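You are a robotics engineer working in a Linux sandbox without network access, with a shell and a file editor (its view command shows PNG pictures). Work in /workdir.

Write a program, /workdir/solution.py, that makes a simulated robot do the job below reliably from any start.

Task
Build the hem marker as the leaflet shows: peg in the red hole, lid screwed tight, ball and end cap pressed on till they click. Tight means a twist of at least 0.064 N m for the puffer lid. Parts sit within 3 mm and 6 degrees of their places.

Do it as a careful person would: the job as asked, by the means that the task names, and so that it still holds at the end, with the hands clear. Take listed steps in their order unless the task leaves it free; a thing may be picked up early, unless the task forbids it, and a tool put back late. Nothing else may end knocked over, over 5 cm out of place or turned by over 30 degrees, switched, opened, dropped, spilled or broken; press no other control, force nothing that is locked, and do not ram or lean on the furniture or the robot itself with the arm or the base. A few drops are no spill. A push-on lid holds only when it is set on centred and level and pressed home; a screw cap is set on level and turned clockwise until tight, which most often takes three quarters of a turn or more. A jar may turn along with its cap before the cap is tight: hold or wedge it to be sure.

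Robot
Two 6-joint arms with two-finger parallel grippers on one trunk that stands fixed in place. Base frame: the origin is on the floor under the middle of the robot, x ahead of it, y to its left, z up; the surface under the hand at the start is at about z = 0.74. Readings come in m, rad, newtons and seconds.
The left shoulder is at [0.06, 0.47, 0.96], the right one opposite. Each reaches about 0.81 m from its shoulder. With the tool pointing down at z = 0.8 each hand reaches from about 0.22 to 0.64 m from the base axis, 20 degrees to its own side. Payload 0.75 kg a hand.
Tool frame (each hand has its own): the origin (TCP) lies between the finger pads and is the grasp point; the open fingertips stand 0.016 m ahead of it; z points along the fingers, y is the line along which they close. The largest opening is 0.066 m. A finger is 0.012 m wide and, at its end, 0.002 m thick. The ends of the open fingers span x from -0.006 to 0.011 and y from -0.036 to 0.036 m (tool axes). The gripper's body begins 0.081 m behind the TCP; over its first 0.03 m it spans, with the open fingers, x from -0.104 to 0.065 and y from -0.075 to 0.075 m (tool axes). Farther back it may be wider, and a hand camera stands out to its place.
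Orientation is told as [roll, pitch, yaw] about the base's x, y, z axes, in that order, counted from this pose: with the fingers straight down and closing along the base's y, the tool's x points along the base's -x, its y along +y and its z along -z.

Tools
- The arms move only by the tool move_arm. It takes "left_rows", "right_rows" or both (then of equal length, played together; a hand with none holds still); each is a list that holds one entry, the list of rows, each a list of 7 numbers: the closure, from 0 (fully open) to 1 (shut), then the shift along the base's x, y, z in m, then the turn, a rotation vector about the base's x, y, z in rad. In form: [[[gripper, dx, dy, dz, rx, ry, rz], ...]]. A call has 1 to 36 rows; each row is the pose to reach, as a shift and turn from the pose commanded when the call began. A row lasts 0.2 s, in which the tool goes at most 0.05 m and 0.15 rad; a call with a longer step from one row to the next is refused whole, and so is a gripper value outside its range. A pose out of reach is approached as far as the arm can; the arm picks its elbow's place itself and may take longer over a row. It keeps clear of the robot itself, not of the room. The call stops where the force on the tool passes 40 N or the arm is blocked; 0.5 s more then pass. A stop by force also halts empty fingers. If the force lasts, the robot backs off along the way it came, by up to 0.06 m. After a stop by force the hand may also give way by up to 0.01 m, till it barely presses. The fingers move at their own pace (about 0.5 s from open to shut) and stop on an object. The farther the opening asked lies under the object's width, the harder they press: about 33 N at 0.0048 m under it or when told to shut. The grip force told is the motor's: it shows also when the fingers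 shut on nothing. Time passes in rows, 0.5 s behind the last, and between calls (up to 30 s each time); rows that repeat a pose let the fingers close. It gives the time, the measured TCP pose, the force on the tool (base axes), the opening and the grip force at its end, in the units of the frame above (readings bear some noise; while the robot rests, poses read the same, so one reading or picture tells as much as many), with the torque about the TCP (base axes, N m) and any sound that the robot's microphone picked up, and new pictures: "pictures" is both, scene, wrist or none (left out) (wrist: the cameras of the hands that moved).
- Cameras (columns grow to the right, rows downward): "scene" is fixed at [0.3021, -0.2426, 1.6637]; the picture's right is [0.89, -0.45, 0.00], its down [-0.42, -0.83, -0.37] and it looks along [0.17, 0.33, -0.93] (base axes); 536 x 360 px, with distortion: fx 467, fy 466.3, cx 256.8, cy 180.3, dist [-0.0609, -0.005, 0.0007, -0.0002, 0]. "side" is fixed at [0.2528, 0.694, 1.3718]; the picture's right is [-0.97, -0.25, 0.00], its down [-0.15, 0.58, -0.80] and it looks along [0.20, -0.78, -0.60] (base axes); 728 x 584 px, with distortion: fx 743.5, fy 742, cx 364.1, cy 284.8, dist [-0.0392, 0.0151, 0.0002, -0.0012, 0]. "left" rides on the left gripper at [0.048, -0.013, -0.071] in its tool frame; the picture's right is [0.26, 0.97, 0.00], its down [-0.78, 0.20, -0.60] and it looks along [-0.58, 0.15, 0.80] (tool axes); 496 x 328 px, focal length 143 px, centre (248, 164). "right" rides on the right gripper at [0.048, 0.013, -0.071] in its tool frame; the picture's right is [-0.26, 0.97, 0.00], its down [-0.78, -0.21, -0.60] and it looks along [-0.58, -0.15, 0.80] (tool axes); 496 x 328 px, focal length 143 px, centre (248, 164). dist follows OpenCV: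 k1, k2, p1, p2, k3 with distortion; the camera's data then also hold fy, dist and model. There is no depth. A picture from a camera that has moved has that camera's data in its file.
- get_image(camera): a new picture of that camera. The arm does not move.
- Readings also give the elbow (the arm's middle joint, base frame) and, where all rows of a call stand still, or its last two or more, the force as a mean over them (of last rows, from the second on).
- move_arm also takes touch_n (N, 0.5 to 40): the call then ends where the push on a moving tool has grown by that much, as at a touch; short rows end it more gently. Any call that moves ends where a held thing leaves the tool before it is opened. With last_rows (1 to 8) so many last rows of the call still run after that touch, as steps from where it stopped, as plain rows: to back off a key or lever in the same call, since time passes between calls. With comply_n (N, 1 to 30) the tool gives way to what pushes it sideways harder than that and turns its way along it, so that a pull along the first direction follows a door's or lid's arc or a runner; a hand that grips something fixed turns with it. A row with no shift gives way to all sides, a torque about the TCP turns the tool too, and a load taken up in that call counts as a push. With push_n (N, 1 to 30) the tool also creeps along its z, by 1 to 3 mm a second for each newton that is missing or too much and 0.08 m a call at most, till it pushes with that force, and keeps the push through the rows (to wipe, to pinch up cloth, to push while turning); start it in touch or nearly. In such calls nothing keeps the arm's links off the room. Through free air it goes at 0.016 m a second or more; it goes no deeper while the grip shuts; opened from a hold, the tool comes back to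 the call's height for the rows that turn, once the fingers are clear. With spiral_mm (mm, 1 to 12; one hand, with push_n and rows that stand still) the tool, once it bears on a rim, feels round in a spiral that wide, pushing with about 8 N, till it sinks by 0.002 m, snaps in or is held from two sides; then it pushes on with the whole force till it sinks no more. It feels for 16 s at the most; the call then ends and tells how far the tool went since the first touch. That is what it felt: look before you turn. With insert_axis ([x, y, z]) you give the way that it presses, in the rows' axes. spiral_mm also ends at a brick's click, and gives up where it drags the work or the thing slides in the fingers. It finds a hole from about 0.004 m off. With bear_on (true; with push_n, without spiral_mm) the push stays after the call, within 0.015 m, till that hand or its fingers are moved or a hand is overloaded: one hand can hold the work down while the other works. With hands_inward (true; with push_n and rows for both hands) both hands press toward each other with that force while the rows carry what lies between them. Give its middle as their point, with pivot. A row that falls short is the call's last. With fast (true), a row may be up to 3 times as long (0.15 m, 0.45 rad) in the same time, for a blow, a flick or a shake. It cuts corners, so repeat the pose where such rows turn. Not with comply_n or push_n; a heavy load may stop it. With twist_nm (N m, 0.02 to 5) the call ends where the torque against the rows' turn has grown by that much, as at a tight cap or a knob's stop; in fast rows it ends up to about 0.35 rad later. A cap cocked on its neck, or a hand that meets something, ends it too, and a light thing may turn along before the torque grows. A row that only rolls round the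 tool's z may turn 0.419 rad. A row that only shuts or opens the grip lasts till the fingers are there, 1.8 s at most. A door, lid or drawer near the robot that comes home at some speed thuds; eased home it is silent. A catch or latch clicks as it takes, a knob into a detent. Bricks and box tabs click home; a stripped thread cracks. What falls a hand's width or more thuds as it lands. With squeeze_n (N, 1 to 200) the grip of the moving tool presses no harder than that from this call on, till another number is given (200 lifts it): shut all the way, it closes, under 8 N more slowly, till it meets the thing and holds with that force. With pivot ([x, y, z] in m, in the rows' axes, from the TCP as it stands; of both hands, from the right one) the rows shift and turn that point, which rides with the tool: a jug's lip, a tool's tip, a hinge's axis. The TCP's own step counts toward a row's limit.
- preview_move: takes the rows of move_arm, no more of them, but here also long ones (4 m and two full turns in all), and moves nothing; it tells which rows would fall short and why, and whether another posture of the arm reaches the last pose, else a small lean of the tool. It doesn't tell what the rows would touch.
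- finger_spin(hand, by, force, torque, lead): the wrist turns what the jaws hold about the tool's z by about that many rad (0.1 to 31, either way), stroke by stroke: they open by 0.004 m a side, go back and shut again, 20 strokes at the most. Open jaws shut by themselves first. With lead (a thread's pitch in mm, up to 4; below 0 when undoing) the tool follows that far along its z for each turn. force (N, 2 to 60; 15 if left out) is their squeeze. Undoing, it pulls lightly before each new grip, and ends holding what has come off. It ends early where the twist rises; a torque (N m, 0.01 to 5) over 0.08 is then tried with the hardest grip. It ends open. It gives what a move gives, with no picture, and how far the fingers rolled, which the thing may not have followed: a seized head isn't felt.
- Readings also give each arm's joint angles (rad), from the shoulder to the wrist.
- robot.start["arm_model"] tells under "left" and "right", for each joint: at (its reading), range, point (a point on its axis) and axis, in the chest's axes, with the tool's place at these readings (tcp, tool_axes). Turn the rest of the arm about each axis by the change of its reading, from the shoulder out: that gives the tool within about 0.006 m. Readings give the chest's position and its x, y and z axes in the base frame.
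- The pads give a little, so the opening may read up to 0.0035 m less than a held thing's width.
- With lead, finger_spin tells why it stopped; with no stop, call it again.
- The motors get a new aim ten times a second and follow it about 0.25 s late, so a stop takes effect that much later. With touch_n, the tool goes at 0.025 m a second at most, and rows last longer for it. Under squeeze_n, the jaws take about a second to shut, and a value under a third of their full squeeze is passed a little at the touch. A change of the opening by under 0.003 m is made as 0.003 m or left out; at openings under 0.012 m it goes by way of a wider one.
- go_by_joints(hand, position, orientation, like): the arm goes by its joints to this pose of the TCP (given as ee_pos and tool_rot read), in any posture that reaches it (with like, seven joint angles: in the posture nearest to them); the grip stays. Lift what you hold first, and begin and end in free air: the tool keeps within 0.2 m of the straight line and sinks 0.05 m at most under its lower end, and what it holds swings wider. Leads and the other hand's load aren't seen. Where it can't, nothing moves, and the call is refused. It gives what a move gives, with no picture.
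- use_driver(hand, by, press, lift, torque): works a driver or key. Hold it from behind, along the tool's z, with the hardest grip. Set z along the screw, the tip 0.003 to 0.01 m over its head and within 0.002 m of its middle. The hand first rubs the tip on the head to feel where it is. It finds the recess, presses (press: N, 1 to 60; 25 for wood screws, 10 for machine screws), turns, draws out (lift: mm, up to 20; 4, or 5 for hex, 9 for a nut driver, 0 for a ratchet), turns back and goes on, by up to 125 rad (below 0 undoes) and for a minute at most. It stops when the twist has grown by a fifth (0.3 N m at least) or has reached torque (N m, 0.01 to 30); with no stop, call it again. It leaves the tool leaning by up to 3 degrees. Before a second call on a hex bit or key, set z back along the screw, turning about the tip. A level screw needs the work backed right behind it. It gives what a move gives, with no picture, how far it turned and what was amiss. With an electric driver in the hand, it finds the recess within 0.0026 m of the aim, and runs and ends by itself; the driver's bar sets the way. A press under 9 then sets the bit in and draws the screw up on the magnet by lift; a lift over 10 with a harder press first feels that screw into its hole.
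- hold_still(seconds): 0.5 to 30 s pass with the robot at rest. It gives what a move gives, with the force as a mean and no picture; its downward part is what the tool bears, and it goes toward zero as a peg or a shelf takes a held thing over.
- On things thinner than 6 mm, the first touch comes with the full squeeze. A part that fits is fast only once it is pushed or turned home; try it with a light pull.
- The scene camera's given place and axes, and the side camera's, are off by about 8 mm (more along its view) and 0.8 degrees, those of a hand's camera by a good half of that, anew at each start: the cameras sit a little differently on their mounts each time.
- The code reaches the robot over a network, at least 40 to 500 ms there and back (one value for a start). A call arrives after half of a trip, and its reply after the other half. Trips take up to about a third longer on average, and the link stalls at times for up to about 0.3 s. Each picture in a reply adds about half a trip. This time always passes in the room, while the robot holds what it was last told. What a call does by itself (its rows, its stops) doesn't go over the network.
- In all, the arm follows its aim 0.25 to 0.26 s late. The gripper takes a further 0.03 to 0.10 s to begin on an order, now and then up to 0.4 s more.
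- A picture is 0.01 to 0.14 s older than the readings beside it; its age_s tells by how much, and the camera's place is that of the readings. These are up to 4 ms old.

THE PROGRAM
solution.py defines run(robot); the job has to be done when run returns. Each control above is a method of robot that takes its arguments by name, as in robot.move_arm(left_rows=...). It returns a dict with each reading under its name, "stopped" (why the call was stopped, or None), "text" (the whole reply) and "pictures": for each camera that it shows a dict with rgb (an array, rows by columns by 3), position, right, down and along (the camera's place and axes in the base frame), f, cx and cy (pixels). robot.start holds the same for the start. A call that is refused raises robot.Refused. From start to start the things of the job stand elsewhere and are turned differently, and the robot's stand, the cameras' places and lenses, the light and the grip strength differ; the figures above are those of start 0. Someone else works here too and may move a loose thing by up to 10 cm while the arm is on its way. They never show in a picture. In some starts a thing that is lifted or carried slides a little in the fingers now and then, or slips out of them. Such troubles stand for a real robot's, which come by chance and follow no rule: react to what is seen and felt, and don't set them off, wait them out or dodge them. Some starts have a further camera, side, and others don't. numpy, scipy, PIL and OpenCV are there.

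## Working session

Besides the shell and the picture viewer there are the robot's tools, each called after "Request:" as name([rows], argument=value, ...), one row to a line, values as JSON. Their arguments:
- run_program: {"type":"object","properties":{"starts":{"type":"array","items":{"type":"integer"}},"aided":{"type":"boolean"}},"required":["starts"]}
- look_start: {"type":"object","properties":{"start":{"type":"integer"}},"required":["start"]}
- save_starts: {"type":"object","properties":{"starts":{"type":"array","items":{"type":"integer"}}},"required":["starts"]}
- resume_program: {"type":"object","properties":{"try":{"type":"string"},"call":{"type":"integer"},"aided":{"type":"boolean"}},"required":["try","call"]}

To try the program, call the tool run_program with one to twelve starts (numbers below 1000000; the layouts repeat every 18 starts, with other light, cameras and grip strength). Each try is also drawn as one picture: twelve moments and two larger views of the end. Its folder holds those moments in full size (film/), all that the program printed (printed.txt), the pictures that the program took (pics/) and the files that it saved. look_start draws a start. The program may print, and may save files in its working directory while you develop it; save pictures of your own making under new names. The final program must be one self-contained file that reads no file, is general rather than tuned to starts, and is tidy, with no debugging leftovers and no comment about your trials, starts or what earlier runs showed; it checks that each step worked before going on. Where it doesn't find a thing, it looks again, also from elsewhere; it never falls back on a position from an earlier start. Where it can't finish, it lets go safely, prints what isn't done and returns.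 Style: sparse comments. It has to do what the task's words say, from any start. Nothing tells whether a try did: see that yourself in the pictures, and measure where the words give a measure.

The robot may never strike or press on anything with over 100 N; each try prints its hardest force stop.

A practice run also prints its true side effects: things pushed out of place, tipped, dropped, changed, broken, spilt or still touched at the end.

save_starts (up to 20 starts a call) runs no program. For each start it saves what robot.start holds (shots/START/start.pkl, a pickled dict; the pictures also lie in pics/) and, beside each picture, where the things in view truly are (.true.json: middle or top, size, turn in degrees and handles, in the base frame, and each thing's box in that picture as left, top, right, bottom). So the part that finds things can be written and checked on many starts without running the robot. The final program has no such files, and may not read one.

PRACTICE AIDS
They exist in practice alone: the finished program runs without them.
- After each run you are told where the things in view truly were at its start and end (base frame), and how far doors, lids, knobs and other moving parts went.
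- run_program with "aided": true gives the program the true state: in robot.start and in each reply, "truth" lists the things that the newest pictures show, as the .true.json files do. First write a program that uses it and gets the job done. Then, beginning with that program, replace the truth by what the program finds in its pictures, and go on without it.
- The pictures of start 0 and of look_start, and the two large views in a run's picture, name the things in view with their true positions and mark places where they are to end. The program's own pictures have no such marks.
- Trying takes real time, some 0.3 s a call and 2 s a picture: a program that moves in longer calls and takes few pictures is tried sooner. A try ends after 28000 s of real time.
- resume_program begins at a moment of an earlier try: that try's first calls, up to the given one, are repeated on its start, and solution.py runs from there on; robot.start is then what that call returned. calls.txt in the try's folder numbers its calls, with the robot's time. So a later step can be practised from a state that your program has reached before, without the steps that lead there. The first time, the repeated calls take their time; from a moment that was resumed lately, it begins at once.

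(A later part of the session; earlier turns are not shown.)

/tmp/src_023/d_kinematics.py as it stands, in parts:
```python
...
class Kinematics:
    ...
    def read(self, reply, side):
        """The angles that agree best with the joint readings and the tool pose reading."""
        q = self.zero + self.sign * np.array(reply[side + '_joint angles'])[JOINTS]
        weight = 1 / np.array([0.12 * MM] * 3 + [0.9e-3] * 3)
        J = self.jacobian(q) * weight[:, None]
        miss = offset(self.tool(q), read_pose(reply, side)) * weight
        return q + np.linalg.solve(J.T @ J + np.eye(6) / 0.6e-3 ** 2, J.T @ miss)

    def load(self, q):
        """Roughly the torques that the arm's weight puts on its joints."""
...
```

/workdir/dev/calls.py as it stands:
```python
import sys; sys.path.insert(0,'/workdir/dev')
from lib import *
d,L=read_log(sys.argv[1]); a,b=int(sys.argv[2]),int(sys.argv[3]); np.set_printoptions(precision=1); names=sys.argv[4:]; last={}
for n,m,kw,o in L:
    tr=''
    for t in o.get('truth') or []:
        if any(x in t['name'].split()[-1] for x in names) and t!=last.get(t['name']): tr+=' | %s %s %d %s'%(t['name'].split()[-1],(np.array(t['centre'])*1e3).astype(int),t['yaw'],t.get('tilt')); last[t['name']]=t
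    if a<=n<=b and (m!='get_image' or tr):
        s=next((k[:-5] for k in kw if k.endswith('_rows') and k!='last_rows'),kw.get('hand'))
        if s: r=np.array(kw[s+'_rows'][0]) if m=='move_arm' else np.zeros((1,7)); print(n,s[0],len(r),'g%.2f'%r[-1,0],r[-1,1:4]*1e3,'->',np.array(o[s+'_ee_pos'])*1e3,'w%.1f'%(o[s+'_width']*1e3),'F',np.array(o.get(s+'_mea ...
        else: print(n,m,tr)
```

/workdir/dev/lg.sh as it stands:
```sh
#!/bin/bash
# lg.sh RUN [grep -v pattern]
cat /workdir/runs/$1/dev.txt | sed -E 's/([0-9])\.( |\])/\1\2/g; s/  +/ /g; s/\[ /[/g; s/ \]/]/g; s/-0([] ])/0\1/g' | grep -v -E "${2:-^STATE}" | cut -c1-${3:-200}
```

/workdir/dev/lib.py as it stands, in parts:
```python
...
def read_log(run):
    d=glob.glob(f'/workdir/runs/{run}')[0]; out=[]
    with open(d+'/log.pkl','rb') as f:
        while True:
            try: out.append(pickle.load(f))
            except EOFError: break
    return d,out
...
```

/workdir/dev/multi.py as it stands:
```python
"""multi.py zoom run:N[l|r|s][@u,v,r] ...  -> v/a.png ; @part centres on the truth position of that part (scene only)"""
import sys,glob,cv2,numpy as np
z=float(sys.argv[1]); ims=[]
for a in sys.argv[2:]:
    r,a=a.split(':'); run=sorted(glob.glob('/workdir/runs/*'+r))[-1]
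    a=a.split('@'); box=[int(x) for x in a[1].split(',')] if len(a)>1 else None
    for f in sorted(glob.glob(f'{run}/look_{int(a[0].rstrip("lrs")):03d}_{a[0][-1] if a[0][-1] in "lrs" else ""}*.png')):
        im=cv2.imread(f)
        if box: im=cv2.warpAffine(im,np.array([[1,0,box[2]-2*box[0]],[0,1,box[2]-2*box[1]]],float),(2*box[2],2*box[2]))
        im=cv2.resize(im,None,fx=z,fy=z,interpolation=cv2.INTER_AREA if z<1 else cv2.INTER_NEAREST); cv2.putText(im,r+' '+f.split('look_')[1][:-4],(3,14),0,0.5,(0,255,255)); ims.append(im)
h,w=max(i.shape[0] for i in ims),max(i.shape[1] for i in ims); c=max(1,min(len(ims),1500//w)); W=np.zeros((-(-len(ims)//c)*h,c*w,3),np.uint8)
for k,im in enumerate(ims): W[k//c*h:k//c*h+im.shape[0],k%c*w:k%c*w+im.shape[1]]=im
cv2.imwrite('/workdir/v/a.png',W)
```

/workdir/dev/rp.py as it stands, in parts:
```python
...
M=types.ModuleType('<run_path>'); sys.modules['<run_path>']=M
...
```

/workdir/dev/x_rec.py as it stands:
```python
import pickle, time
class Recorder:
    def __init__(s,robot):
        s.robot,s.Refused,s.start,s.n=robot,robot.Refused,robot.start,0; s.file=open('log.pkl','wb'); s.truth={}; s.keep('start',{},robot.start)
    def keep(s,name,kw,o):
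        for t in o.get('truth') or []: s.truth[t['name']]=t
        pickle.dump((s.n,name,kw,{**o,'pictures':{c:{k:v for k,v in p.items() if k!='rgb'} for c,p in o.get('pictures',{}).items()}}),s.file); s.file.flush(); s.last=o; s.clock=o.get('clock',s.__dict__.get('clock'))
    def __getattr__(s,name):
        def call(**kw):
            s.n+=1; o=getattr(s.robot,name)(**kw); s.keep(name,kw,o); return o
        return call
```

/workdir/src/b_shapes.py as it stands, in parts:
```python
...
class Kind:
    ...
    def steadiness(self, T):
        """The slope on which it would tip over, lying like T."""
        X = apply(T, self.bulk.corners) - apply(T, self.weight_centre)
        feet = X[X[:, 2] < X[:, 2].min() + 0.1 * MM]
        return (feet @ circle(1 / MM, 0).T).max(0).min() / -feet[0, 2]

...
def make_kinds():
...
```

```bash
cd /workdir && dev/lg.sh 024_start36 '^STATE| look ' | head -48; echo ....; dev/lg.sh 024_start36 | awk '$1>=600 && $1<=706' | cut -c1-170
```

```text
1 anchor [-38.9 337.9 15.4] None
2 anchor [-54 -374.4 -9.1] None
27 DRAG right 581,4,53 -> 546,25,79
29 TROUBLE the foot is not where it was rul [462 40 760] y177 t90
31 DRAG right 556,-29,52 -> 554,-22,59
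40 lean r F [-9 -11 8] foo [559 -22 760] y58 t0
41 lean r F [-6 -10 6] foo [559 -22 760] y58 t0
 got 561,-30,57
45 DRAG right 561,-30,57 -> 555,40,69
53 lean r F [-3 -10 5] foo [557 45 760] y69 t0
54 lean r F [4 -6 1] foo [557 46 760] y69 t0
 got 560,36,68
58 DRAG left 560,36,68 -> 547,82,85
68 lean l F [2 -10 -4] foo [537 84 760] y84 t0
69 lean l F [-3 -6 -4] foo [538 87 760] y85 t0
 got 542,76,84
73 DRAG left 542,76,84 -> 563,12,127
82 lean l F [-9 11 7] foo [562 30 760] y128 t0
83 lean l F [-9 13 8] foo [563 29 760] y128 t0
 got 567,17,127
87 DRAG right 567,17,127 -> 564,17,149
96 lean r F [-7 -6 3] foo [563 26 760] y147 t0
97 lean r F [-5 -5 3] foo [563 26 760] y148 t0
 got 567,15,147
103 TROUBLE no way to take the rule rul [462 40 760] y177 t90
104 DRAG left 567,15,147 -> 569,62,-176
112 lean l F [0 -6 1] foo [559 62 760] y-178 t0
113 lean l F [-5 -4 4] foo [559 62 760] y-178 t0
 got 562,51,-178
119 PICK rule left z [0 -0.1 -1] at [472.1 128.8 759.7] t 310 cpu 46
127 held [-0.4 0.1 0.9 -0.2 -0.1 -0.3] width 19.3
127 PUT rule [643 268.3 759.8] up [0 -1 0]
136 PICK rule left z [0.1 0.1 -1] at [641.5 268.8 745.8] t 350 cpu 51
145 held [0.1 0.1 0.1 0 -0.2 0] width 19.3
145 FIT rule left tool z [0 -1 -0.1]
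147 rule seen side [0.4 -2.5] past -14.1 out 47.9 slant [0.8 0.6 0.2]
152 rule seen side [-0.1 -1.3] past -12.6 out 46.4 slant [0.2 0.7 0.9]
155 rule seen side [-1.3 -0.2] past -4.6 out 38.4 slant [0.2 -0.2 0.8]
156 rule feed(33.3 r1.6 f1.0) F[0 -1 1] side [0.2 -0.9] past 4.2 out 29.6 slant [0.6 0 -0.2]
158 rule seen side [-0.2 -0.3] past 4.1 out 29.7 slant [0.1 -0.2 0.3]
159 rule feed(4.7 r0.6 f1.0) F[-4 3 6] side [-1.2 1.4] past 24.7 out 9.1 slant [-0.4 -0.1 0.2]
161 rule seen side [-0.2 -0.4] past 24.8 out 9.0 slant [0.8 0.5 0.4]
162 rule feed(0.0 r0.6 f1.0) F[-7 4 4] side [-0.4 0.2] past 32.6 out 1.2 slant [0 -0.2 -0.1]
164 rule seen side [-0.1 -0.3] past 32.7 out 1.1 slant [0.1 0.1 0.4]
169 rule FREE q0.96 rul [579 63 845] y-178 t0 | foo [559 62 760] y-178 t0 side [0 0] past 33.8 out -0.0 slant [0 0 0.1]
174 PICK peg left z [0.7 0 -0.7] at [419 121.4 740.1] t 450 cpu 59
182 held [-0.3 0.1 -0.1 0.2 -1.4 -0.3] width 14.8
182 PUT peg [448.9 139.3 747.7] up [1 0 0]
....
601 look l foo 0.96/531 rul 0.99/70 peg 0.97/51 sli 0.92/323
604 look s foo 0.93/183 rul 0.88/46 sli 0.74/81 puf 0.78/43 lid 0.95/39 bal 0.94/33
604 PICK ball right z [0.4 0.5 -0.8] at [621.6 -112.8 749.2] t 1550 cpu 123
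606 look r rul 0.94/68 sli 1.00/16 bal 0.68/77
608 look r rul 0.95/65 bal 0.72/90
612 look r foo 0.98/127 bal 0.67/79
612 held [0.6 -0.4 0.2 0.5 0.8 -1] width 38.2
612 FIT ball right tool z [0.7 0.4 -0.6]
614 look r foo 0.84/180 rul 0.89/122 peg 1.00/15 sli 0.80/130 bal 0.61/79
614 ball seen side [-1.1 1.4] past -22.4 out 30.2 slant [1.9 -0.7 0.1]
617 look r l foo 0.92/488 rul 0.87/204 peg 0.92/46 sli 0.91/326 puf 0.90/115 lid 0.96/96 bal 0.60/177
617 ball seen side [-0.1 1.9] past -19.2 out 27.0 slant [2 0.2 0.1]
620 look r l foo 0.91/491 rul 0.91/218 peg 0.87/47 sli 0.89/335 puf 0.87/116 lid 0.90/86 bal 0.63/175
620 ball seen side [0.1 0] past -2.7 out 10.5 slant [0.3 0.1 0]
621 ball feed(7.3 r1.6 f1.0) F[-3 -5 0] side [0.8 -0.3] past 6.5 out 1.3 slant [-0.1 0.4 0]
623 look r l foo 0.93/477 rul 0.94/228 peg 0.91/47 sli 0.88/337 puf 0.91/120 lid 0.90/76 bal 0.72/171
623 ball seen side [3.6 2.1] past 6.0 out 1.8 slant [0.8 0.3 0]
624 ball feed(0.0 r0.6 f1.0) F[-2 -2 6] side [0.9 -0.9] past 7.2 out 0.6 slant [0.1 -0.1 0]
626 look r l foo 0.93/481 rul 0.93/231 peg 0.89/47 sli 0.89/328 puf 0.84/122 lid 0.88/84 bal 0.64/169
626 ball seen side [3.2 1] past 6.7 out 1.1 slant [0.8 0.2 0]
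628 lean r F [-3 -3 9] bal [513 62 905] y81 t22
629 lean r F [-5 -4 14] bal [511 62 903] y81 t22
630 lean r F [-5 -4 18] bal [510 62 903] y81 t23
631 lean r F [-7 -7 22] bal [509 63 902] y82 t23
632 lean r F [-8 -9 26] bal [508 63 901] y83 t24
633 lean r F [-2 1 30] bal [508 62 901] y85 t27
634 lean r F [-5 -5 34] bal [508 61 900] y88 t30
635 REPLY the force on the tool passed its limit at 40 []
635 lean r F [3 3 4] bal [510 61 904] y89 t31
636 anchor [0.3 0.3 1] None
638 look r l foo 0.93/476 rul 0.93/237 peg 0.91/47 sli 0.89/344 puf 0.86/118 lid 0.87/89 bal 0.57/171
638 ball seen side [2.3 -0.8] past 8.7 out -0.9 slant [-1.8 2 -0.1]
640 REPLY ['heard: thud, thud']
643 look r l foo 0.90/451 rul 0.88/197 peg 0.91/39 sli 0.89/323 puf 0.84/140 lid 0.90/107 bal 0.15/206
643 ball FREE q0.01 bal [525 127 757] y-155 t70 | lid [519 61 875] y-105 t2 side [0 0] past 7.8 out 0.0 slant [0 0 0]
643 TROUBLE the ball did not stay in its place bal [525 127 757] y-155 t70
647 look l foo 0.96/506 rul 0.96/62 peg 0.95/52 sli 0.94/300 bal 0.84/129
649 look l foo 0.93/497 rul 0.99/73 peg 0.90/51 sli 0.95/379 puf 0.74/18 bal 0.80/107
651 lean l F [-2 3 2] peg [579 66 820] y-14 t87
653 look l foo 0.95/509 rul 0.97/69 peg 0.90/51 sli 0.92/367 bal 0.82/117
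643 POKE out 1.2 q0.12 True peg [578 66 820] y-16 t86 | rul [578 62 845] y-178 t1
656 look s foo 0.90/185 rul 0.89/46 sli 0.76/91 puf 0.91/43 lid 0.93/39 bal 0.93/35
656 PICK ball left z [0.1 -0.3 -0.9] at [551.2 108.4 749.8] t 1668 cpu 132
658 look l foo 0.96/345 rul 1.00/15 peg 0.96/30 sli 0.91/97 puf 0.92/108 bal 0.95/70 cap 0.89/23
660 look l foo 0.96/368 rul 1.00/19 peg 0.95/35 sli 0.91/33 bal 1.00/84 cap 0.93/25
664 look l foo 0.97/249 sli 0.94/84 puf 0.96/66 bal 0.90/65 cap 1.00/16
664 held [0.5 0.2 -2.2 0.1 -0.7 0] width 35.8
664 FIT ball left tool z [0.9 0 -0.5]
667 look l foo 0.91/155 rul 0.95/58 sli 0.87/47 puf 0.96/59 lid 0.80/35 bal 1.00/67
667 ball seen side [-0.2 -0.6] past -19.7 out 27.5 slant [0 -0.9 0]
670 look l r foo 0.91/425 rul 0.93/215 sli 0.88/326 puf 0.90/215 lid 0.79/171 bal 0.96/122
670 ball seen side [0.2 1.2] past -19.5 out 27.3 slant [-0.8 1 0]
673 look l r foo 0.94/438 rul 0.92/215 sli 0.85/333 puf 0.91/223 lid 0.87/175 bal 0.90/157
673 ball seen side [-0.7 -0.5] past -5.2 out 13.0 slant [-0.5 -0.1 0]
674 ball feed(7.3 r1.6 f1.0) F[-1 4 1] side [0.2 -1.1] past 4.6 out 3.2 slant [0.3 0.5 0]
676 look l r foo 0.92/451 rul 0.91/228 sli 0.86/336 puf 0.89/227 lid 0.89/142 bal 0.91/172
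676 ball seen side [0.5 0.2] past 4.3 out 3.5 slant [0.8 -0.2 0]
677 ball feed(0.0 r0.6 f1.0) F[1 -3 4] side [-0.4 0.4] past 7.7 out 0.1 slant [0.2 -0.1 0]
679 look l r foo 0.92/442 rul 0.94/233 sli 0.87/338 puf 0.87/225 lid 0.95/137 bal 0.92/176
679 ball seen side [-0.4 0.2] past 6.8 out 1.0 slant [0 -1 0]
681 lean l F [2 -2 6] bal [518 59 906] y0 t2
682 lean l F [-1 0 11] bal [517 59 904] y0 t2
683 REPLY ['heard: snap']
683 lean l F [0 -2 15] bal [516 59 903] y0 t2
684 lean l F [0 0 3] bal [517 59 904] y0 t3
687 look l r foo 0.92/443 rul 0.95/236 sli 0.86/339 puf 0.86/226 lid 0.88/135 bal 0.94/177
687 ball seen side [0.4 0.5] past 8.1 out -0.3 slant [0.5 0.4 0]
692 look l r foo 0.92/473 rul 0.93/215 sli 0.87/333 puf 0.92/220 lid 0.93/139 bal 0.91/184 cap 0.90/17
692 ball FREE q0.80 bal [518 60 906] y0 t2 | lid [519 60 875] y-105 t2 side [0 0] past 7.9 out -0.1 slant [0 -0.1 0]
697 look l foo 0.96/547 rul 0.99/59 peg 0.91/52 sli 0.93/278
699 look l foo 0.96/528 rul 0.96/69 peg 0.91/52 sli 0.92/368 puf 0.38/15
701 lean l F [-2 3 1] peg [579 67 820] y-13 t86
703 look l foo 0.95/533 rul 0.98/70 peg 0.93/52 sli 0.93/324
705 lean l F [-6 5 2] peg [579 65 820] y-10 t87
692 POKE out 1.0 q0.31 True peg [579 66 820] y-14 t86 | rul [578 61 845] y-178 t1
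```

```bash
cd /workdir/dev && python3 multi.py 1 start36:606r@248,164,180 start36:608r@248,164,180 start36:612r@248,164,180 start36:617r@248,164,180  start36:617l@248,164,180 start36:620l@248,164,180 start36:623l@248,164,180 start36:638l@248,164,180; python3 calls.py 024_start36 603 625 ball | cut -c1-200
```

```text
603 l 32 g1.00 [-288.   392.2  210.5] -> [ 271.3  504.8 1040.5] w0.0 F [3. 1. 2.]  
605 r 26 g0.00 [ 323.3  338.9 -227.2] -> [ 597.  -150.7  801.2] w65.8 F [-6. -3.  2.]  
607 r 6 g0.00 [ 14.3   6.3 -21.7] -> [ 609.3 -138.8  780. ] w65.8 F [-7. -2.  3.]  
609 r 9 g0.17 [  4.4  14.6 -14. ] -> [ 617.9 -129.2  765.3] w54.7 F [-7. -3.  2.]  
610 r 4 g1.00 [0. 0. 0.] -> [ 618.2 -127.7  766.4] w38.2 F [-4. -2.  2.]   | ball [ 624 -122  760] 22 91
611 r 7 g1.00 [ 1.3 -0.1 44.9] -> [ 617.5 -128.   796.1] w38.2 F [ 7.  3. -6.]   | ball [ 623 -122  790] 22 91
613 r 31 g1.00 [-115.2  182.   128.9] -> [504.8  59.7 945.2] w39.1 F [0. 2. 2.]   | ball [516  55 936] 82 21
614 get_image  | ball [516  55 936] 82 21
615 l 24 g0.00 [ 271.7 -386.9 -125.7] -> [538.6 123.8 905.6] w66.0 F [-7.  4.  1.]   | ball [516  54 933] 82 21
616 get_image  | ball [516  54 933] 82 21
618 r 7 g1.00 [-4.   8.3 -9.6] -> [504.2  61.8 926.5] w39.4 F [-4. -8.  1.]   | ball [515  57 917] 82 21
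621 r 34 g1.00 [ 5.2 -4.9 -9.7] -> [503.9  62.2 917.5] w39.4 F [-3. -5.  0.]   | ball [515  57 908] 81 22
624 r 22 g1.00 [ -0.3   2.1 -14.8] -> [504.5  66.4 916.4] w39.4 F [-2. -1.  6.]   | ball [515  62 907] 81 22
```

View /workdir/v/a.png

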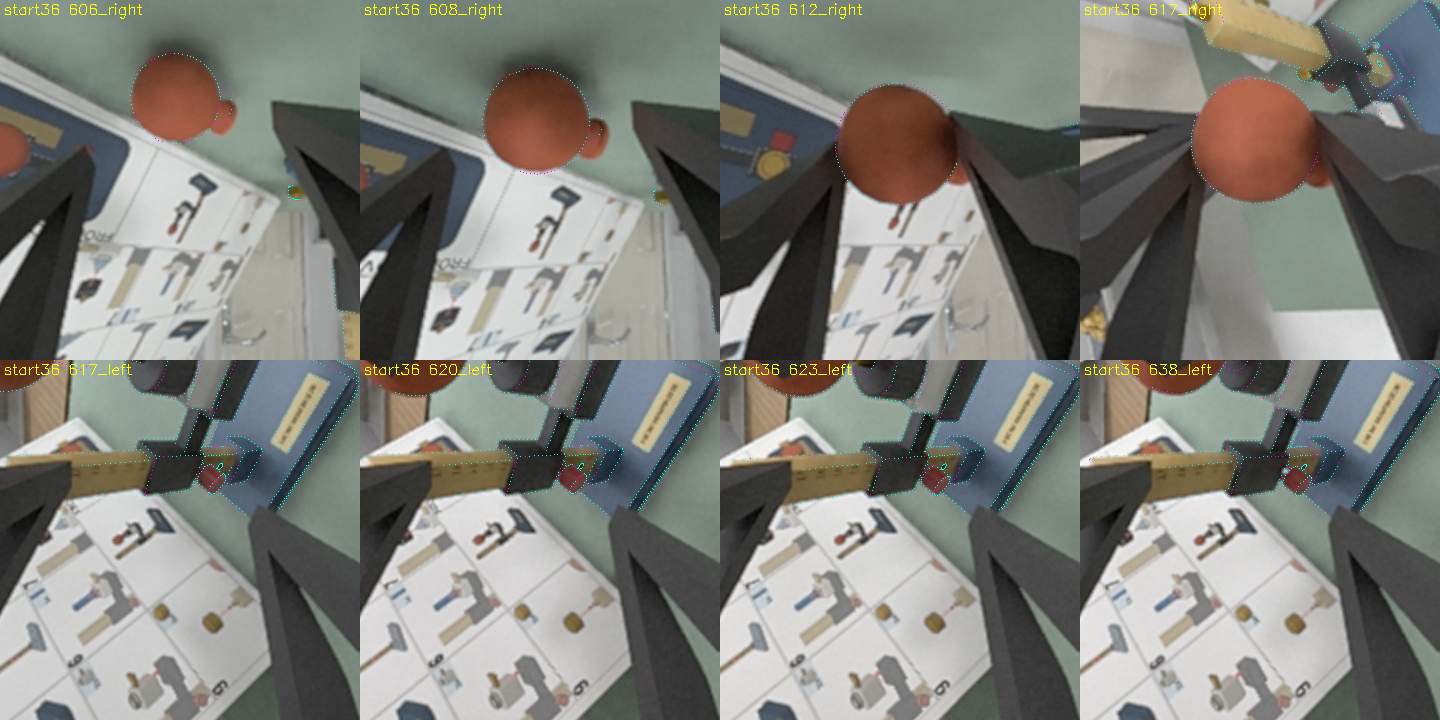

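```bash
cd /workdir/dev && python3 - <<'E'
import sys,glob,json,re,collections
import numpy as np
out=[]
for f in sorted(glob.glob('/workdir/shots/*/pics/*scene*.true.json'),key=lambda f:int(f.split('/')[3])):
    d=json.load(open(f)); d=d if isinstance(d,list) else d.get('things',d)
    t={x['name']:x for x in d}
    out.append('%s:%s/%d'%(f.split('/')[3],t['puffer ball'].get('tilt'),t['puffer ball']['centre'][2]*1e3) if 'puffer ball' in t else '-')
print(*out)
Q=collections.defaultdict(list)
for f in sorted(glob.glob('/workdir/runs/024_*/dev.txt')):
    L=open(f).read().split('\n')
    for i,l in enumerate(L):
        if ' PICK ' in l:
            n=l.split()[2]; q=[]
            for m in L[i+1:i+4]:
                if ' look ' not in m: break
                r=re.search(n[:3]+r' ([\d.]+)/(\d+)',m); q.append(r[1][1:] if r and r[1]<'1' else '1' if r else '-')
            Q[n].append(f.split('start')[1][:2]+':'+'/'.join(q))
for n in Q: print(n,*Q[n])
E
```

```text
0:90/759 1:90/759 2:90/759 3:90/759 4:90/759 5:90/759 6:90/759 7:90/759 8:90/759 9:90/759 10:90/759 11:90/759 12:90/759 13:90/759 14:90/759 15:90/759 16:90/759 17:90/759
rule 36:.99/.99/.95 36:.98/.99/.99 37:1/1/.91 38:.97/.96/.92 39:.99/.98/.92 40:.98/.98/.96 41:.99/.97/.93 42:.97/.96/.93 45:.99/.94/.96 45:.99/1/.97 47:.99/.99/.95 48:.99/.98/.95 50:1/.82/.83 53:.99/.97/.91
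peg 36:.95/.92/.88 36:.74/.76/.94 37:.95 37:.95 37:.95 37:.97 37:.97 38:.91/.84/.76 38:.69/.79/.58 39:.96/.86/.92 39:.71/.74/.89 39:.90/.82/.69 40:.94/.91/.88 40:- 40:.66/.72/.76 40:.80/.74/.75 41:.96/.90/.77 41:.82/.89/.78 42:.85/.86/.71 42:.66/.68/.92 45:.98/.89/.83 45:.87/.80/.90 47:.91/.89/.85 47:.89/.84/.76 48:.95/.95/.87 48:.69/.69/.87 50:.97/.88/.77 50:.82/.84/.82 53:.98 53:.93 53:.95 53:.96 53:.94
slider 36:.91/.74/.73 38:.89/.94/.87 39:.93/.97/.88 40:.90/.94/.93 41:.97/.95/.95 42:.86/.92/.84 45:.97/.93/.91 47:.92/.89/.73 48:.95/.95/.92 50:.95/.94/.94
puffer 36:.86/.77/.79 36:.92/.88/.85 36:.83/.84/.79 38:.97/.91/.88 39:.94/.83/.87 39:.93/.86/.90 40:.89/.92/.85 40:.93/.93 40:.93/.92/.89 40:.99/.95 40:.92/.95 40:.96/.96 40:.95/.95 41:.98/.97/.89 42:.78/.81/.86 45:.89/.73/.74 47:.98/.93/.83 47:.80/.85/.89 48:.97/.91/.91 48:.96/.91/.89 50:.86/.88/.86
cartridge 36:.98/1/1 38:.97/1/.88 39:.92/.97/1 41:.95/1/1 42:1/1/.99 45:1/1/1 47:.97/1/.92 48:1/.99/.96 50:.78/.94/.96
lid 36:.99/.86/.88 38:.95/.96/.94 39:.95/.93/.92 41:1 41:.98/.97/.95 42:.98/.95/.93 45:.97/.96/.97 47:.95/.99/.95 48:.93/.95/.95 50:.99/.88/.93
ball 36:.68/.72/.67 36:.95/1/.90 38:.73/.75/.93 39:.72/.74/.79 41:.77/.68/.69 41:1/.88/.84 42:.90/.92/.70 42:.86/.82/.59 45:.84/.84/.77 47:.71/.77/.80 47:1/.99 47:.97/.96 47:.85/.83/.72 47:1/1/.99 48:.73/.68/.52 48:.97/.91/.78 50:.73/.64/.53 50:.97/.88/.77
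cap 36:.95/.96/.91 38:.95/.96 38:.58/.52/.64 39:.92/.96/.90 41:.92/.95/1 42:.91/.88/.73 45:.98/.98/.97 47:.97/.96/.87 48:.87/.94/1 50:1/.96/.89
```

```bash
cd /workdir && cat src/c_vision.py
```

```text
# ---------------------------------------------------------------- pictures

TABLE_RGB = np.array([105., 121., 109.])


def sample(image, uv):
    flat = np.asarray(uv, np.float32).reshape(-1, 2)
    pad = 256 - len(flat) % 256
    grid = np.vstack([flat, np.zeros((pad, 2), np.float32)]).reshape(-1, 256, 2)
    out = cv2.remap(image, grid, None, cv2.INTER_LINEAR, borderMode=cv2.BORDER_REPLICATE)
    return out.reshape((-1,) + image.shape[2:])[:len(flat)].reshape(np.shape(uv)[:-1] + image.shape[2:])


def camera_pose(picture):
    u, _, vt = np.linalg.svd(np.array([picture[k] for k in ('right', 'down', 'along')], float).T)
    return frame(picture['position'], u @ vt)


class Body:
    """A shape that rides on a node; one that is not fitted only hides others."""

    def __init__(self, shape, node, local=np.eye(4), fitted=True, grow=0.3 * MM):
        self.shape, self.node, self.local, self.fitted, self.grow = shape, node, local, fitted, grow

    def world(self):
        return self.node.world() @ self.local


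class Sight:
    """How bodies should show in a camera."""

    def __init__(self, picture, camera, bodies):
        self.f = np.array([picture['f'], picture.get('fy', picture['f'])], float)
        self.c = np.array([picture['cx'], picture['cy']], float) - 0.5
        self.camera, self.bodies, self.size = camera, bodies, np.array(np.shape(picture['rgb'])[1::-1])

    def pixels(self, Xc):
        return Xc[..., :2] / np.maximum(Xc[..., 2:], 1e-4) * self.f + self.c

    def project(self, X):
        return self.pixels(apply(inv(self.camera.world()), X))

    def inside(self, uv, border=3):
        return ((uv > border) & (uv < self.size - 1 - border)).all(-1)

    def unexplained(self):
        """1 where no known body covers the picture."""
        mask, to_camera = np.ones(self.size[::-1], np.uint8), inv(self.camera.world())
        for body in self.bodies:
            for piece in body.shape:
                Xc = apply(to_camera @ body.world(), piece.points)
                if Xc[:, 2].min() > 0.01:
                    cv2.fillConvexPoly(mask, cv2.convexHull(self.pixels(Xc).round().astype(np.int32)), 0)
        return cv2.erode(mask, np.ones((3, 3)))

    def outlines(self, mover=None, only=None):
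        """The visible outlines of all fitted bodies, or of those that a given node moves in the picture."""
        eye, screens = self.camera.world()[:3, 3], []
        for body in self.bodies:
            T = body.world()
            screens += [(body, piece, inv(T), apply(T, piece.centre) - eye) for piece in body.shape if isinstance(piece, Solid)]
        rays, radii = np.array([s[3] for s in screens]), np.array([s[1].radius + 2 * s[0].grow for s in screens])
        found = []
        for body in self.bodies:
            if not body.fitted or only and body.node not in only or mover and body.node.rides_on(mover) == self.camera.rides_on(mover):
                continue
            outline = Outline(self, body.shape, body.world(), body)
            if outline.weight.sum() >= 4:
                X = apply(body.world(), outline.X)
                middle = X.mean(0) - eye
                apart = np.arccos(np.clip(rays @ unit(middle) / norm(rays), -1, 1))
                near = (apart < half_angle(radii, rays) + half_angle(norm(X - X.mean(0)).max(), middle))
                seen = np.ones(len(X), bool)
                for k in np.nonzero(near & (norm(rays) - radii < norm(X - eye).max()))[0]:
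                    owner, piece, N, _ = screens[k]
                    hidden = piece.hides(apply(N, eye), apply(N, X), -0.1 * MM if owner is body else owner.grow)
                    seen &= ~hidden | (owner is body and outline.piece == body.shape.index(piece))
                outline.keep(seen)
            if outline.weight.sum() >= 4:
                found.append(outline)
        return found


class View(Sight):
    """A picture, undistorted and balanced on the green table."""

    def __init__(self, picture, camera, bodies, table):
        super().__init__(picture, camera, bodies)
        rgb = np.asarray(picture['rgb'])[..., :3].astype(np.float32)
        if picture.get('dist') is not None:
            K = np.array([[self.f[0], 0, self.c[0]], [0, self.f[1], self.c[1]], [0, 0, 1]])
            rgb = cv2.undistort(rgb, K, np.asarray(picture['dist'], float))
        Xc = apply(inv(camera.world()), table)
        uv = self.pixels(Xc)
        u, v = uv[self.inside(uv) & (Xc[:, 2] > 0.03)].astype(int).T
        bare = rgb[v, u][self.unexplained()[v, u] > 0]
        if len(bare) > 150:
            camera.gain = (TABLE_RGB / np.median(bare + 1, axis=0)).astype(np.float32)
        self.rgb, self.glare = rgb * camera.gain, ramp(rgb[..., :2].min(2), 225, 248)
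        soft = cv2.GaussianBlur(self.rgb, (0, 0), 0.6) + 8
        self.light = np.log(soft.sum(2) / np.float32(TABLE_RGB.sum() + 24))
        self.red, self.blue = np.log(soft[..., 0] / soft[..., 1]), np.log(soft[..., 2] / soft[..., 1])
        self.maps = {}
        sums = cv2.blur(cv2.blur(np.dstack([self.like('table') * self.light, self.like('table')]), (31, 31)), (31, 31))
        self.light -= sums[..., 0] / (sums[..., 1] + 0.03)

    def like(self, colour):
        """How well each pixel fits a colour, from 0 to 1."""
        if colour not in self.maps:
            l, a, b = self.light, self.red, self.blue
            self.maps[colour] = {
                'table': lambda: ramp(np.hypot(a + 0.14, b + 0.11), 0.14, 0.08) * ramp(l, -1.1, -0.8),
                'navy': lambda: ramp(b, 0.0, 0.16) * ramp(a, -0.04, -0.14),
                'sky': lambda: ramp(b, 0.04, 0.24) * ramp(a, -0.22, -0.34) * ramp(l, -0.65, -0.35),
                'wood': lambda: ramp(a, -0.04, 0.12) * ramp(a, 0.55, 0.4) * ramp(b, -0.12, -0.3),
                'brass': lambda: np.maximum(ramp(a, -0.06, 0.1) * ramp(a, 0.6, 0.45) * ramp(b, -0.15, -0.45), 0.7 * self.glare),
                'red': lambda: ramp(a, 0.05, 0.45) * ramp(b + 0.5 * a, -0.2, 0.0),
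                'orange': lambda: ramp(a, 0.15, 0.55) * ramp(b, 0.0, -0.18),
                'white': lambda: np.maximum(ramp(np.hypot(a, b) - 0.25 * l.clip(0.1), 0.11, 0.03) * ramp(l, -0.5, -0.15), 0.7 * self.glare),
                'steel': lambda: ramp(np.hypot(a, b), 0.14, 0.06),
                'void': lambda: ramp(cv2.medianBlur((l * 60 + 160).clip(0, 255).astype(np.uint8), 21) / 60 - 160 / 60 - l, 0.08, 0.4),
                'black': lambda: ramp(l, -0.15, -0.45) * ramp(np.hypot(a, b) + 0.1 * l, 0.13, 0.06),
            }[colour]().astype(np.float32)
        return self.maps[colour]


def half_angle(radius, ray):
    return np.where(radius < norm(ray), np.arcsin(np.minimum(radius / norm(ray), 1)), np.pi)


class Outline:
    """Points along the edges of a shape as a view should show them, and where they are found."""

    def __init__(self, view, shape, T, body=None, spacing=2.0):
        self.view, self.shape, self.body = view, shape, body
        M = inv(view.camera.world()) @ T
        eye, edges = inv(M)[:3, 3], []
        for k, piece in enumerate(shape):
            ends, rim = piece.edges(eye)
            edges.append(np.c_[piece.points[ends].reshape(-1, 6), np.tile([*piece.centre, k], (len(rim), 1)), rim])
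        edges = np.vstack(edges)
        a, b = apply(M, edges[:, :3]), apply(M, edges[:, 3:6])
        length = norm(view.pixels(a) - view.pixels(b))
        count = np.where(np.maximum(a[:, 2], b[:, 2]) > 0.01, np.clip(np.round(length / spacing), 1, 70), 0).astype(int)
        i = np.repeat(np.arange(len(edges)), count)
        t = (np.arange(len(i)) - np.repeat(np.cumsum(count) - count, count) + 0.5) / count[i]
        self.along = edges[i, 3:6] - edges[i, :3]
        self.X = edges[i, :3] + self.along * t[:, None]
        self.inward, self.piece, self.rim = edges[i, 6:9] - self.X, edges[i, 9].astype(int), edges[i, 10] > 0
        self.weight = np.minimum(length[i] / count[i] / spacing, 1)
        self.place(T)
        self.target, self.trust, self.noise = self.uv, np.zeros(len(i)), 1.0
        self.keep((self.depth > 0.015) & view.inside(self.uv))

    def keep(self, which):
        for name in ('X', 'along', 'inward', 'piece', 'rim', 'weight', 'uv', 'depth', 'normal', 'target', 'trust'):
            setattr(self, name, getattr(self, name)[which])

    def place(self, T):
        M = inv(self.view.camera.world()) @ T
        Xc = apply(M, np.array([self.X, self.X + self.along * 1e-3, self.X + self.inward * 1e-3]))
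        self.uv, along, inward = self.view.pixels(Xc)
        normal = (along - self.uv)[:, ::-1] * (1, -1) / (norm(along - self.uv)[:, None] + 1e-12)
        self.normal = normal * np.where((normal * (inward - self.uv)).sum(1) > 0, -1, 1)[:, None]
        self.depth = Xc[0, :, 2]

    def contrast(self, uv, reach=1.4, which=slice(None)):
        """At places uv (points by candidates by 2): how much more of its colour lies inside than outside."""
        out = np.zeros(uv.shape[:2], np.float32)
        colours, rim = np.array([str(piece.colour) for piece in self.shape])[self.piece[which]], self.rim[which]
        for colour in set(colours[rim]):
            i = rim & (colours == colour)
            step, like = self.normal[which][i, None] * reach, self.view.like(colour)
            out[i] = sample(like, uv[i] - step) - sample(like, uv[i] + step)
        return out

    def sparse(self, most=120):
        pick = np.nonzero(self.rim)[0]
        return pick[::len(pick) // most + 1]

    def slide(self, radius):
        """Finds the shift of the whole outline in the picture that fits its colours best."""
        pick, step = self.sparse(), max(1.0, radius / 12)
        self.trust, self.noise = np.zeros(len(self.X)), 2 + step
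        if self.weight[pick].sum() < 3:
            return 0.0
        g = np.arange(-np.ceil(radius / step), np.ceil(radius / step) + 0.1) * step
        shifts = np.stack(np.meshgrid(g, g), -1).reshape(-1, 2)
        fit = self.weight[pick] @ self.contrast(self.uv[pick, None] + shifts, 1.0 + 0.6 * step, pick) / self.weight[pick].sum()
        best = np.argmax(fit * (1 - 0.15 * (shifts ** 2).sum(1) / radius ** 2))
        self.target = self.uv + shifts[best]
        self.trust[pick] = self.weight[pick] * ramp(fit[best], 0.08, 0.25)
        return float(fit[best])

    def snap(self, radius):
        """Finds for each point the nearest fitting edge in the picture."""
        s = np.arange(-radius - 1, radius + 1.01, 0.5)
        line = self.uv[:, None] + self.normal[:, None] * s[:, None]
        side = self.normal[:, None, ::-1] * (0.7, -0.7)
        rgb = (sample(self.view.rgb, line + side) + sample(self.view.rgb, line - side)) / 2
        slope = norm(rgb[:, 2:] - rgb[:, :-2])
        before, mid, after = slope[:, :-2], slope[:, 1:-1], slope[:, 2:]
        s = s[2:-2]
        strength = ramp(mid / (rgb[:, 2:-2].mean(2) + 25), 0.03, 0.22) * (mid >= before) * (mid > after)
        match = np.where(self.rim[:, None], 0.35 + 0.65 * ramp(self.contrast(line[:, 2:-2]), -0.05, 0.45), 0.7)
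        worth = np.sqrt(strength) * match
        i, k = np.arange(len(line)), np.argmax(worth * np.exp(-0.7 * (s / radius) ** 2), axis=1)
        bend = np.minimum(before + after - 2 * mid, -1e-6)[i, k]
        self.target = self.uv + self.normal * (s[k] + 0.25 * np.clip((before - after)[i, k] / bend, -2, 2))[:, None]
        self.trust, self.noise = self.weight * worth[i, k], 0.7

    def misses(self):
        """The misses along the normals in pixels, and their change with a twist of the body about its origin."""
        view, C, T = self.view, self.view.camera.world(), self.body.world()
        Xc = apply(inv(C) @ T, self.X)
        g = self.normal * view.f / Xc[:, 2:]
        g = np.c_[g, -(g * Xc[:, :2]).sum(1) / Xc[:, 2]] @ C[:3, :3].T
        return ((view.pixels(Xc) - self.target) * self.normal).sum(1), np.c_[g, np.cross(self.X @ T[:3, :3].T, g)]

    def twist(self):
        origin = self.body.world()[:3, 3]
        return self.body.node.twist(origin) - self.view.camera.twist(origin)

    def doubt(self, cover):
        """By how many pixels the outline may be off."""
        J, G = self.misses()[1], self.twist()
        return np.sqrt(((J @ (G @ cover @ G.T)) * J).sum(1).max())

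    def evidence(self, tolerance):
        """What the targets tell of the twist, allowing that the outline is a little swollen or displaced."""
        miss, J = self.misses()
        w = self.trust / (1 + (miss / tolerance) ** 2) ** 2 / self.noise ** 2 / (1 + self.trust.sum() / 200)
        slack = np.hypot(0.2 * self.noise, 0.1 * MM * self.view.f[0] / self.depth.mean())
        J = np.c_[J, self.rim * 1.5, self.normal]
        H, e = J.T @ (J * w[:, None]), J.T @ (w * miss)
        K = H[:6, 6:] @ np.linalg.inv(H[6:, 6:] + np.eye(3) / slack ** 2)
        return H[:6, :6] - K @ H[6:, :6], e[:6] - K @ e[6:]

    def quality(self):
        """The share of the outline that lies on an edge of the picture."""
        hit = (np.abs(self.misses()[0]) < 0.9) & (self.trust > 0.25 * self.weight)
        share = self.weight * np.where(self.rim, 1, 0.3)
        return float(share @ hit / share.sum())
```

```bash
cd /workdir/dev && python3 - <<'E'
import sys; sys.path.insert(0,'/workdir/dev')
from rp import *
k=M.make_kinds()
for n,kind in k.items(): print(n,[(np.round(T[2,:3],2).tolist(),round(float(kind.steadiness(T)),2)) for T in kind.rests if n not in('leaflet',)])
for d in sorted(glob.glob('/workdir/runs/024_*')):
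    _,L=read_log(os.path.basename(d)); last=None; out=[]
    for n,m,kw,o in L:
        for t in o.get('truth') or []:
            if t['name']=='puffer ball' and t['centre'][2]<0.775:
                v=(t.get('tilt'),round(t['centre'][2]*1e3))
                if v!=last: out.append('%d:%s/%d'%(n,*v))
                last=v
    print(d[-2:],*out)
E
```

```text
leaflet []
foot [([0.0, 0.0, 1.0], 6.02), ([-0.0, 0.65, -0.76], 0.31), ([0.0, -0.65, -0.76], 0.31), ([-0.36, 0.0, -0.93], 0.56)]
rest [([0.0, 0.0, 1.0], 5.79), ([1.0, 0.0, 0.0], 0.68), ([-1.0, 0.0, 0.0], 0.68), ([-0.0, -0.0, -1.0], 2.09)]
rule [([0.0, 0.0, 1.0], 0.07), ([1.0, 0.0, 0.0], 1.84), ([0.0, 1.0, 0.0], 3.84), ([0.0, -1.0, 0.0], 3.84), ([-1.0, 0.0, 0.0], 1.84), ([-0.0, -0.0, -1.0], 0.03)]
peg [([0.0, 0.0, 1.0], 0.74), ([-1.0, 0.0, 0.0], 0.16), ([-0.0, -0.0, -1.0], 0.04)]
slider [([0.0, 0.0, 1.0], 1.2), ([1.0, 0.0, 0.0], 0.26), ([0.16, 0.99, 0.0], 0.64), ([0.16, -0.99, 0.0], 0.64), ([-1.0, 0.0, 0.0], 0.17), ([-0.33, 0.0, -0.94], 0.65)]
puffer [([0.0, 0.0, 1.0], 0.79), ([-0.77, 0.0, 0.64], 0.36), ([1.0, 0.0, 0.0], 1.04), ([0.0, 1.0, 0.0], 1.06), ([0.0, -1.0, 0.0], 1.06), ([-0.47, 0.0, -0.88], 0.09), ([-0.4, -0.23, -0.89], 0.06), ([-0.4, 0.23, -0.89], 0.06), ([-0.0, -0.0, -1.0], 0.42)]
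cartridge [([0.0, 0.0, 1.0], 0.28), ([-1.0, 0.0, 0.0], 0.48), ([-0.0, -0.0, -1.0], 0.25)]
lid [([0.0, 0.0, 1.0], 1.59), ([-1.0, 0.0, 0.0], 0.18), ([-0.63, 0.0, -0.78], 0.13), ([-0.0, -0.0, -1.0], 0.17)]
ball [([0.0, 0.0, 1.0], 0.33), ([-0.94, 0.0, 0.35], 0.04), ([-0.98, 0.0, 0.18], 0.02), ([-0.44, 0.0, -0.9], 0.01), ([-0.25, 0.0, -0.97], 0.04), ([-0.0, -0.0, -1.0], 0.13)]
cap [([0.0, 0.0, 1.0], 1.48), ([-1.0, 0.0, 0.0], 0.19), ([-0.0, -0.0, -1.0], 0.41)]
36 0:90/759 610:91/760 640:70/757
37 0:90/759
38 0:90/759 443:89/760
39 0:90/759
40 0:90/759
41 0:90/759 623:71/758 624:71/757
42 0:90/759 506:76/759 507:71/757
45 0:90/759
47 0:90/759 540:72/758 541:71/757 565:71/758 566:71/757 585:71/758 590:1/765 591:0/765 602:2/765
48 0:90/759 644:90/760 650:2/765 651:0/765
50 0:90/759 558:71/757
53 0:90/759
```

```bash
cd /workdir && for s in 41 42; do echo == $s; dev/lg.sh 024_start$s '^STATE| look |lean' | grep -E 'stroke|SCREW|TROUBLE|REPLY' | sed -E 's/ \| foo.*//; s/ lid \[[0-9 -]*\]//' | cut -c1-100; done
```

```text
== 41
254 TROUBLE the lid is not where it was y31 t0
SCREW right [-0.1 0.4 -0.9]
302 stroke 59/59 out 4.8 tq 50 w29.2 y-122 t2
308 stroke 59/59 out 4.5 tq 0 w28.8 y178 t1
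SCREW right [-0.1 0.4 -0.9]
329 stroke 59/59 out 4.1 tq 60 w29.3 y119 t2
335 stroke 59/59 out 3.9 tq 90 w29.2 y59 t2
SCREW right [0 0.4 -0.9]
356 stroke 59/59 out 3.4 tq 50 w28.8 y0 t2
362 stroke 59/59 out 3.0 tq 90 w29.3 y-60 t1
SCREW right [0 0.4 -0.9]
383 stroke 74/74 out 2.6 tq 80 w29.0 y-135 t1
389 stroke 74/74 out 2.2 tq 60 w29.3 y151 t1
SCREW right [-0.1 0.4 -0.9]
410 stroke 74/74 out 1.9 tq 60 w29.3 y76 t2
416 stroke 74/74 out 1.4 tq 100 w29.3 y1 t2
SCREW right [-0.2 0.4 -0.9]
436 stroke 89/90 out 0.9 tq 100 w29.2 y-68 t2
442 stroke 89/90 out 0.5 tq 60 w22.7 y-66 t12
SCREW right [-0.2 0.4 -0.9]
462 stroke 89/90 out 0.5 tq 60 w28.1 y-67 t3
468 stroke 90/90 out 0.6 tq -100 w20.9 y-66 t13
SCREW right [-0.2 0.4 -0.9]
488 stroke 74/74 out 0.5 tq 60 w25.0 y-65 t10
494 stroke 74/74 out 0.5 tq 40 w24.5 y-66 t11
SCREW right [-0.2 0.4 -0.9]
514 stroke 90/90 out 0.6 tq -30 w20.9 y-65 t12
520 stroke 89/90 out 0.7 tq 130 w29.2 y-69 t1
SCREW right [-0.2 0.4 -0.9]
540 stroke 89/90 out 0.5 tq 20 w17.5 y-67 t13
546 stroke 90/90 out 0.6 tq -60 w21.2 y-66 t13
549 TROUBLE the lid does not get tight y-64 t2
SCREW right [-0.2 0.4 -0.9]
566 stroke 89/90 out 0.6 tq 120 w17.8 y-68 t12
572 stroke 89/90 out 0.6 tq 80 w17.6 y-68 t12
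575 TROUBLE the lid does not get tight y-65 t2
SCREW right [-0.2 0.4 -0.9]
594 stroke 44/45 out 0.5 tq 290 w28.3 y-71 t3
677 TROUBLE the ball does not go in bal [500 -108 935] y107 t3
698 REPLY ['heard: snap']
746 REPLY ['heard: snap']
== 42
SCREW right [-0.1 0.4 -0.9]
325 stroke 104/105 out 4.2 tq 120 w29.3 y178 t2
331 stroke 104/105 out 3.8 tq 70 w29.0 y75 t2
SCREW right [0 0.4 -0.9]
354 stroke 75/74 out 3.0 tq 110 w29.5 y1 t2
360 stroke 74/74 out 2.7 tq 60 w29.3 y-74 t2
SCREW right [0 0.2 -1]
383 stroke 60/59 out 2.1 tq 80 w29.3 y-134 t2
389 stroke 60/59 out 1.9 tq 80 w29.3 y167 t2
SCREW right [0 0.2 -1]
412 stroke 59/59 out 1.3 tq 110 w28.8 y109 t2
418 stroke 59/59 out 1.1 tq 60 w29.5 y50 t2
SCREW right [0 0.2 -1]
441 stroke 59/59 out 0.9 tq 50 w29.0 y-10 t2
447 stroke 59/59 out 0.5 tq 120 w28.8 y-69 t1
SCREW right [-0.1 0.3 -1]
470 stroke 59/59 out 0.2 tq 210 w29.3 y-83 t2
476 stroke 59/59 out 0.3 tq 180 w29.3 y-83 t1
559 TROUBLE the ball does not go in bal [444 -64 933] y95 t3
578 REPLY ['heard: snap']
626 REPLY ['heard: snap']
```

```bash
cd /workdir && dev/lg.sh 024_start47 '^STATE|lean' | awk '$1>=500 && $1<=612' | sed -E 's/(foo|rul|sli|peg|cap) [01]\.[0-9]+\/[0-9]+ ?//g' | cut -c1-130; dev/lg.sh 024_start50 '^STATE|lean' | awk '$1>=530 && $1<=575' | sed -E 's/(foo|rul|sli|peg|cap) [01]\.[0-9]+\/[0-9]+ ?//g'| cut -c1-130
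```

```text
501 look s puf 0.92/33 lid 0.87/33 bal 0.76/30
501 PICK ball right z [-0.2 0 -1] at [416.9 -167.4 750.8] t 1172 cpu 99
504 look r bal 0.71/85 
506 look r bal 0.77/95 
510 look r bal 0.80/89
510 held [-1.2 0.2 0.4 -0.3 0.8 -0.2] width 37.1
510 FIT ball right tool z [0.8 0.4 -0.5]
512 look r puf 0.95/84 lid 0.78/42 bal 0.83/102
512 ball seen side [1.9 -1] past -20.0 out 27.8 slant [-0.1 -0.4 0]
515 look r l puf 0.88/205 lid 0.90/172 bal 0.77/140 
515 ball seen side [4.1 -1.9] past -19.9 out 27.7 slant [-1.7 4.8 0]
518 look r l puf 0.91/218 lid 0.92/178 bal 0.66/184 
518 ball seen side [0.3 1.1] past -4.4 out 12.2 slant [0.7 -0.4 0]
519 ball feed(7.3 r1.6 f1.0) F[0 1 1] side [0.7 -2] past 4.9 out 2.9 slant [0 0.4 0]
521 look r l puf 0.84/223 lid 0.88/149 bal 0.70/190 
521 ball seen side [0.1 -2.9] past 4.4 out 3.4 slant [-0.2 -0.3 0]
522 ball feed(0.0 r0.6 f1.0) F[-3 -4 4] side [0.3 -3.7] past 7.3 out 0.5 slant [0.2 -0.2 0]
524 look r l puf 0.85/223 lid 0.91/147 bal 0.68/186 
524 ball seen side [-0.4 -3.7] past 6.8 out 1.0 slant [0.9 -1.2 0]
537 look r l puf 0.90/225 lid 0.87/131 bal 0.40/151 
537 ball seen side [4.5 -2.4] past 8.4 out -0.6 slant [0.5 -2.5 0]
540 REPLY ['heard: thud']
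542 look r l puf 0.89/209 lid 0.94/145 bal 0.13/214 
542 ball FREE q0.05 bal [481 -96 757] y39 t71 | lid [427 54 875] y-42 t2 side [0 0] past 7.8 out 0.0 slant [0 0 0]
542 TROUBLE the ball did not stay in its place bal [481 -96 757] y39 t71
546 look l MISSING ball
548 look l puf 0.71/16 MISSING ball
552 look l MISSING ball
556 look l MISSING ball
542 POKE out 1.4 q0.33 True peg [487 52 820] y-5 t86 | rul [486 47 845] y175 t1
559 look s puf 0.93/33 lid 0.90/33 bal 0.95/31
559 PICK ball right z [0.4 -0.1 -0.9] at [502.9 -121.4 749.3] t 1294 cpu 111
561 look r bal 1.00/75 
563 look r bal 0.99/82 
567 TROUBLE the grip on the ball missed bal [483 -96 757] y38 t71
569 look s puf 0.93/33 lid 0.90/33 bal 0.97/31
569 PICK ball right z [0.4 0 -0.9] at [505.1 -121.5 750.2] t 1319 cpu 112
571 look r bal 0.97/84 
573 look r bal 0.96/92 
577 TROUBLE the grip on the ball missed bal [484 -95 757] y37 t71
579 look s puf 0.93/33 lid 0.83/33 bal 0.96/31
579 PICK ball right z [0.4 0 -0.9] at [505.8 -121.2 750.3] t 1343 cpu 114
581 look r puf 0.92/52 lid 1.00/15 bal 0.85/94 
583 look r bal 0.83/120 
587 look r bal 0.72/106 
587 held [-0.9 0.1 -0.2 0.5 2 -0.3] width 35.7
587 PUT ball [450.7 -82.4 740] up [0 0 1]
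589 look r lid 1.00/25 bal 0.70/105 
593 look r puf 0.93/39 lid 1.00/27 bal 0.92/95 
595 look s puf 0.91/33 lid 0.87/33 bal 1.00/23
595 PICK ball right z [0.7 0 -0.7] at [452.1 -83.2 740] t 1404 cpu 139
598 look r bal 1.00/74 
600 look r bal 1.00/88 
604 look r bal 0.99/84 
604 held [0.5 0 0.2 0.1 0.8 -0.3] width 36.2
604 FIT ball right tool z [0.7 0.3 -0.6]
606 look r puf 0.97/50 lid 0.98/19 bal 0.99/87
606 ball seen side [1.1 -0.2] past -18.4 out 26.2 slant [1.7 -1.6 0]
610 look r l puf 0.69/127 lid 0.81/126 bal 0.97/167
610 ball seen side [0.8 -2.1] past -18.5 out 26.3 slant [0.7 1.2 0]
530 look r bal 0.53/96
530 held [-0.4 -0.1 0.2 0.1 0.4 0.5] width 35.8
530 FIT ball right tool z [0.4 0.9 -0.3]
532 look r puf 0.91/94 lid 0.92/59 bal 0.55/95
532 ball seen side [1.7 -0.4] past -18.5 out 26.3 slant [-1.9 0.8 0]
536 look r l puf 0.80/205 lid 0.81/148 bal 0.51/168
536 ball seen side [1.4 -1.6] past -15.6 out 23.4 slant [-1.4 0.2 0]
539 look r l puf 0.83/212 lid 0.81/155 bal 0.51/173
539 ball seen side [1.2 0.4] past -5.3 out 13.1 slant [-0.4 0.2 0]
540 ball feed(7.3 r1.6 f1.0) F[-2 0 2] side [0.9 -0.8] past 3.0 out 4.8 slant [-0.4 0.2 0]
542 look r l puf 0.85/219 lid 0.83/142 bal 0.50/175
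542 ball seen side [1.3 -0.5] past 3.0 out 4.8 slant [-0.5 0.2 0]
543 ball feed(0.0 r0.6 f1.0) F[-2 -2 2] side [-0.3 0.8] past 9.3 out -1.5 slant [0 0.1 0]
545 look r l puf 0.82/214 lid 0.82/138 bal 0.60/150
545 ball seen side [1.1 0.2] past 10.0 out -2.2 slant [-1.1 0 0]
554 REPLY the held thing left the tool []
554 TROUBLE the ball slipped out of the fingers bal [431 -157 872] y-77 t89
557 anchor [-0.3 0 -0.3] None
560 look s puf 0.94/39 lid 1.00/44 bal 0.99/37 
560 PICK ball right z [0.3 0.1 -0.9] at [401.3 -79.3 749.2] t 1423 cpu 130
562 look r puf 0.80/146 lid 0.97/34 bal 0.97/86 
564 look r bal 0.88/93 
568 look r puf 0.94/124 lid 0.95/20 bal 0.77/81 
568 held [-0.9 0.1 -1.6 0.1 0.3 0] width 35.8
568 FIT ball right tool z [0.3 0.8 -0.5]
571 look r puf 0.82/82 lid 0.95/46 bal 1.00/84
571 ball seen side [0.8 0.1] past -20.4 out 28.2 slant [0.6 -0.6 0]
574 look r l puf 0.78/114 lid 0.95/115 bal 0.91/147 
574 ball seen side [1.3 -0.5] past -18.8 out 26.6 slant [0 -0.4 0]
```

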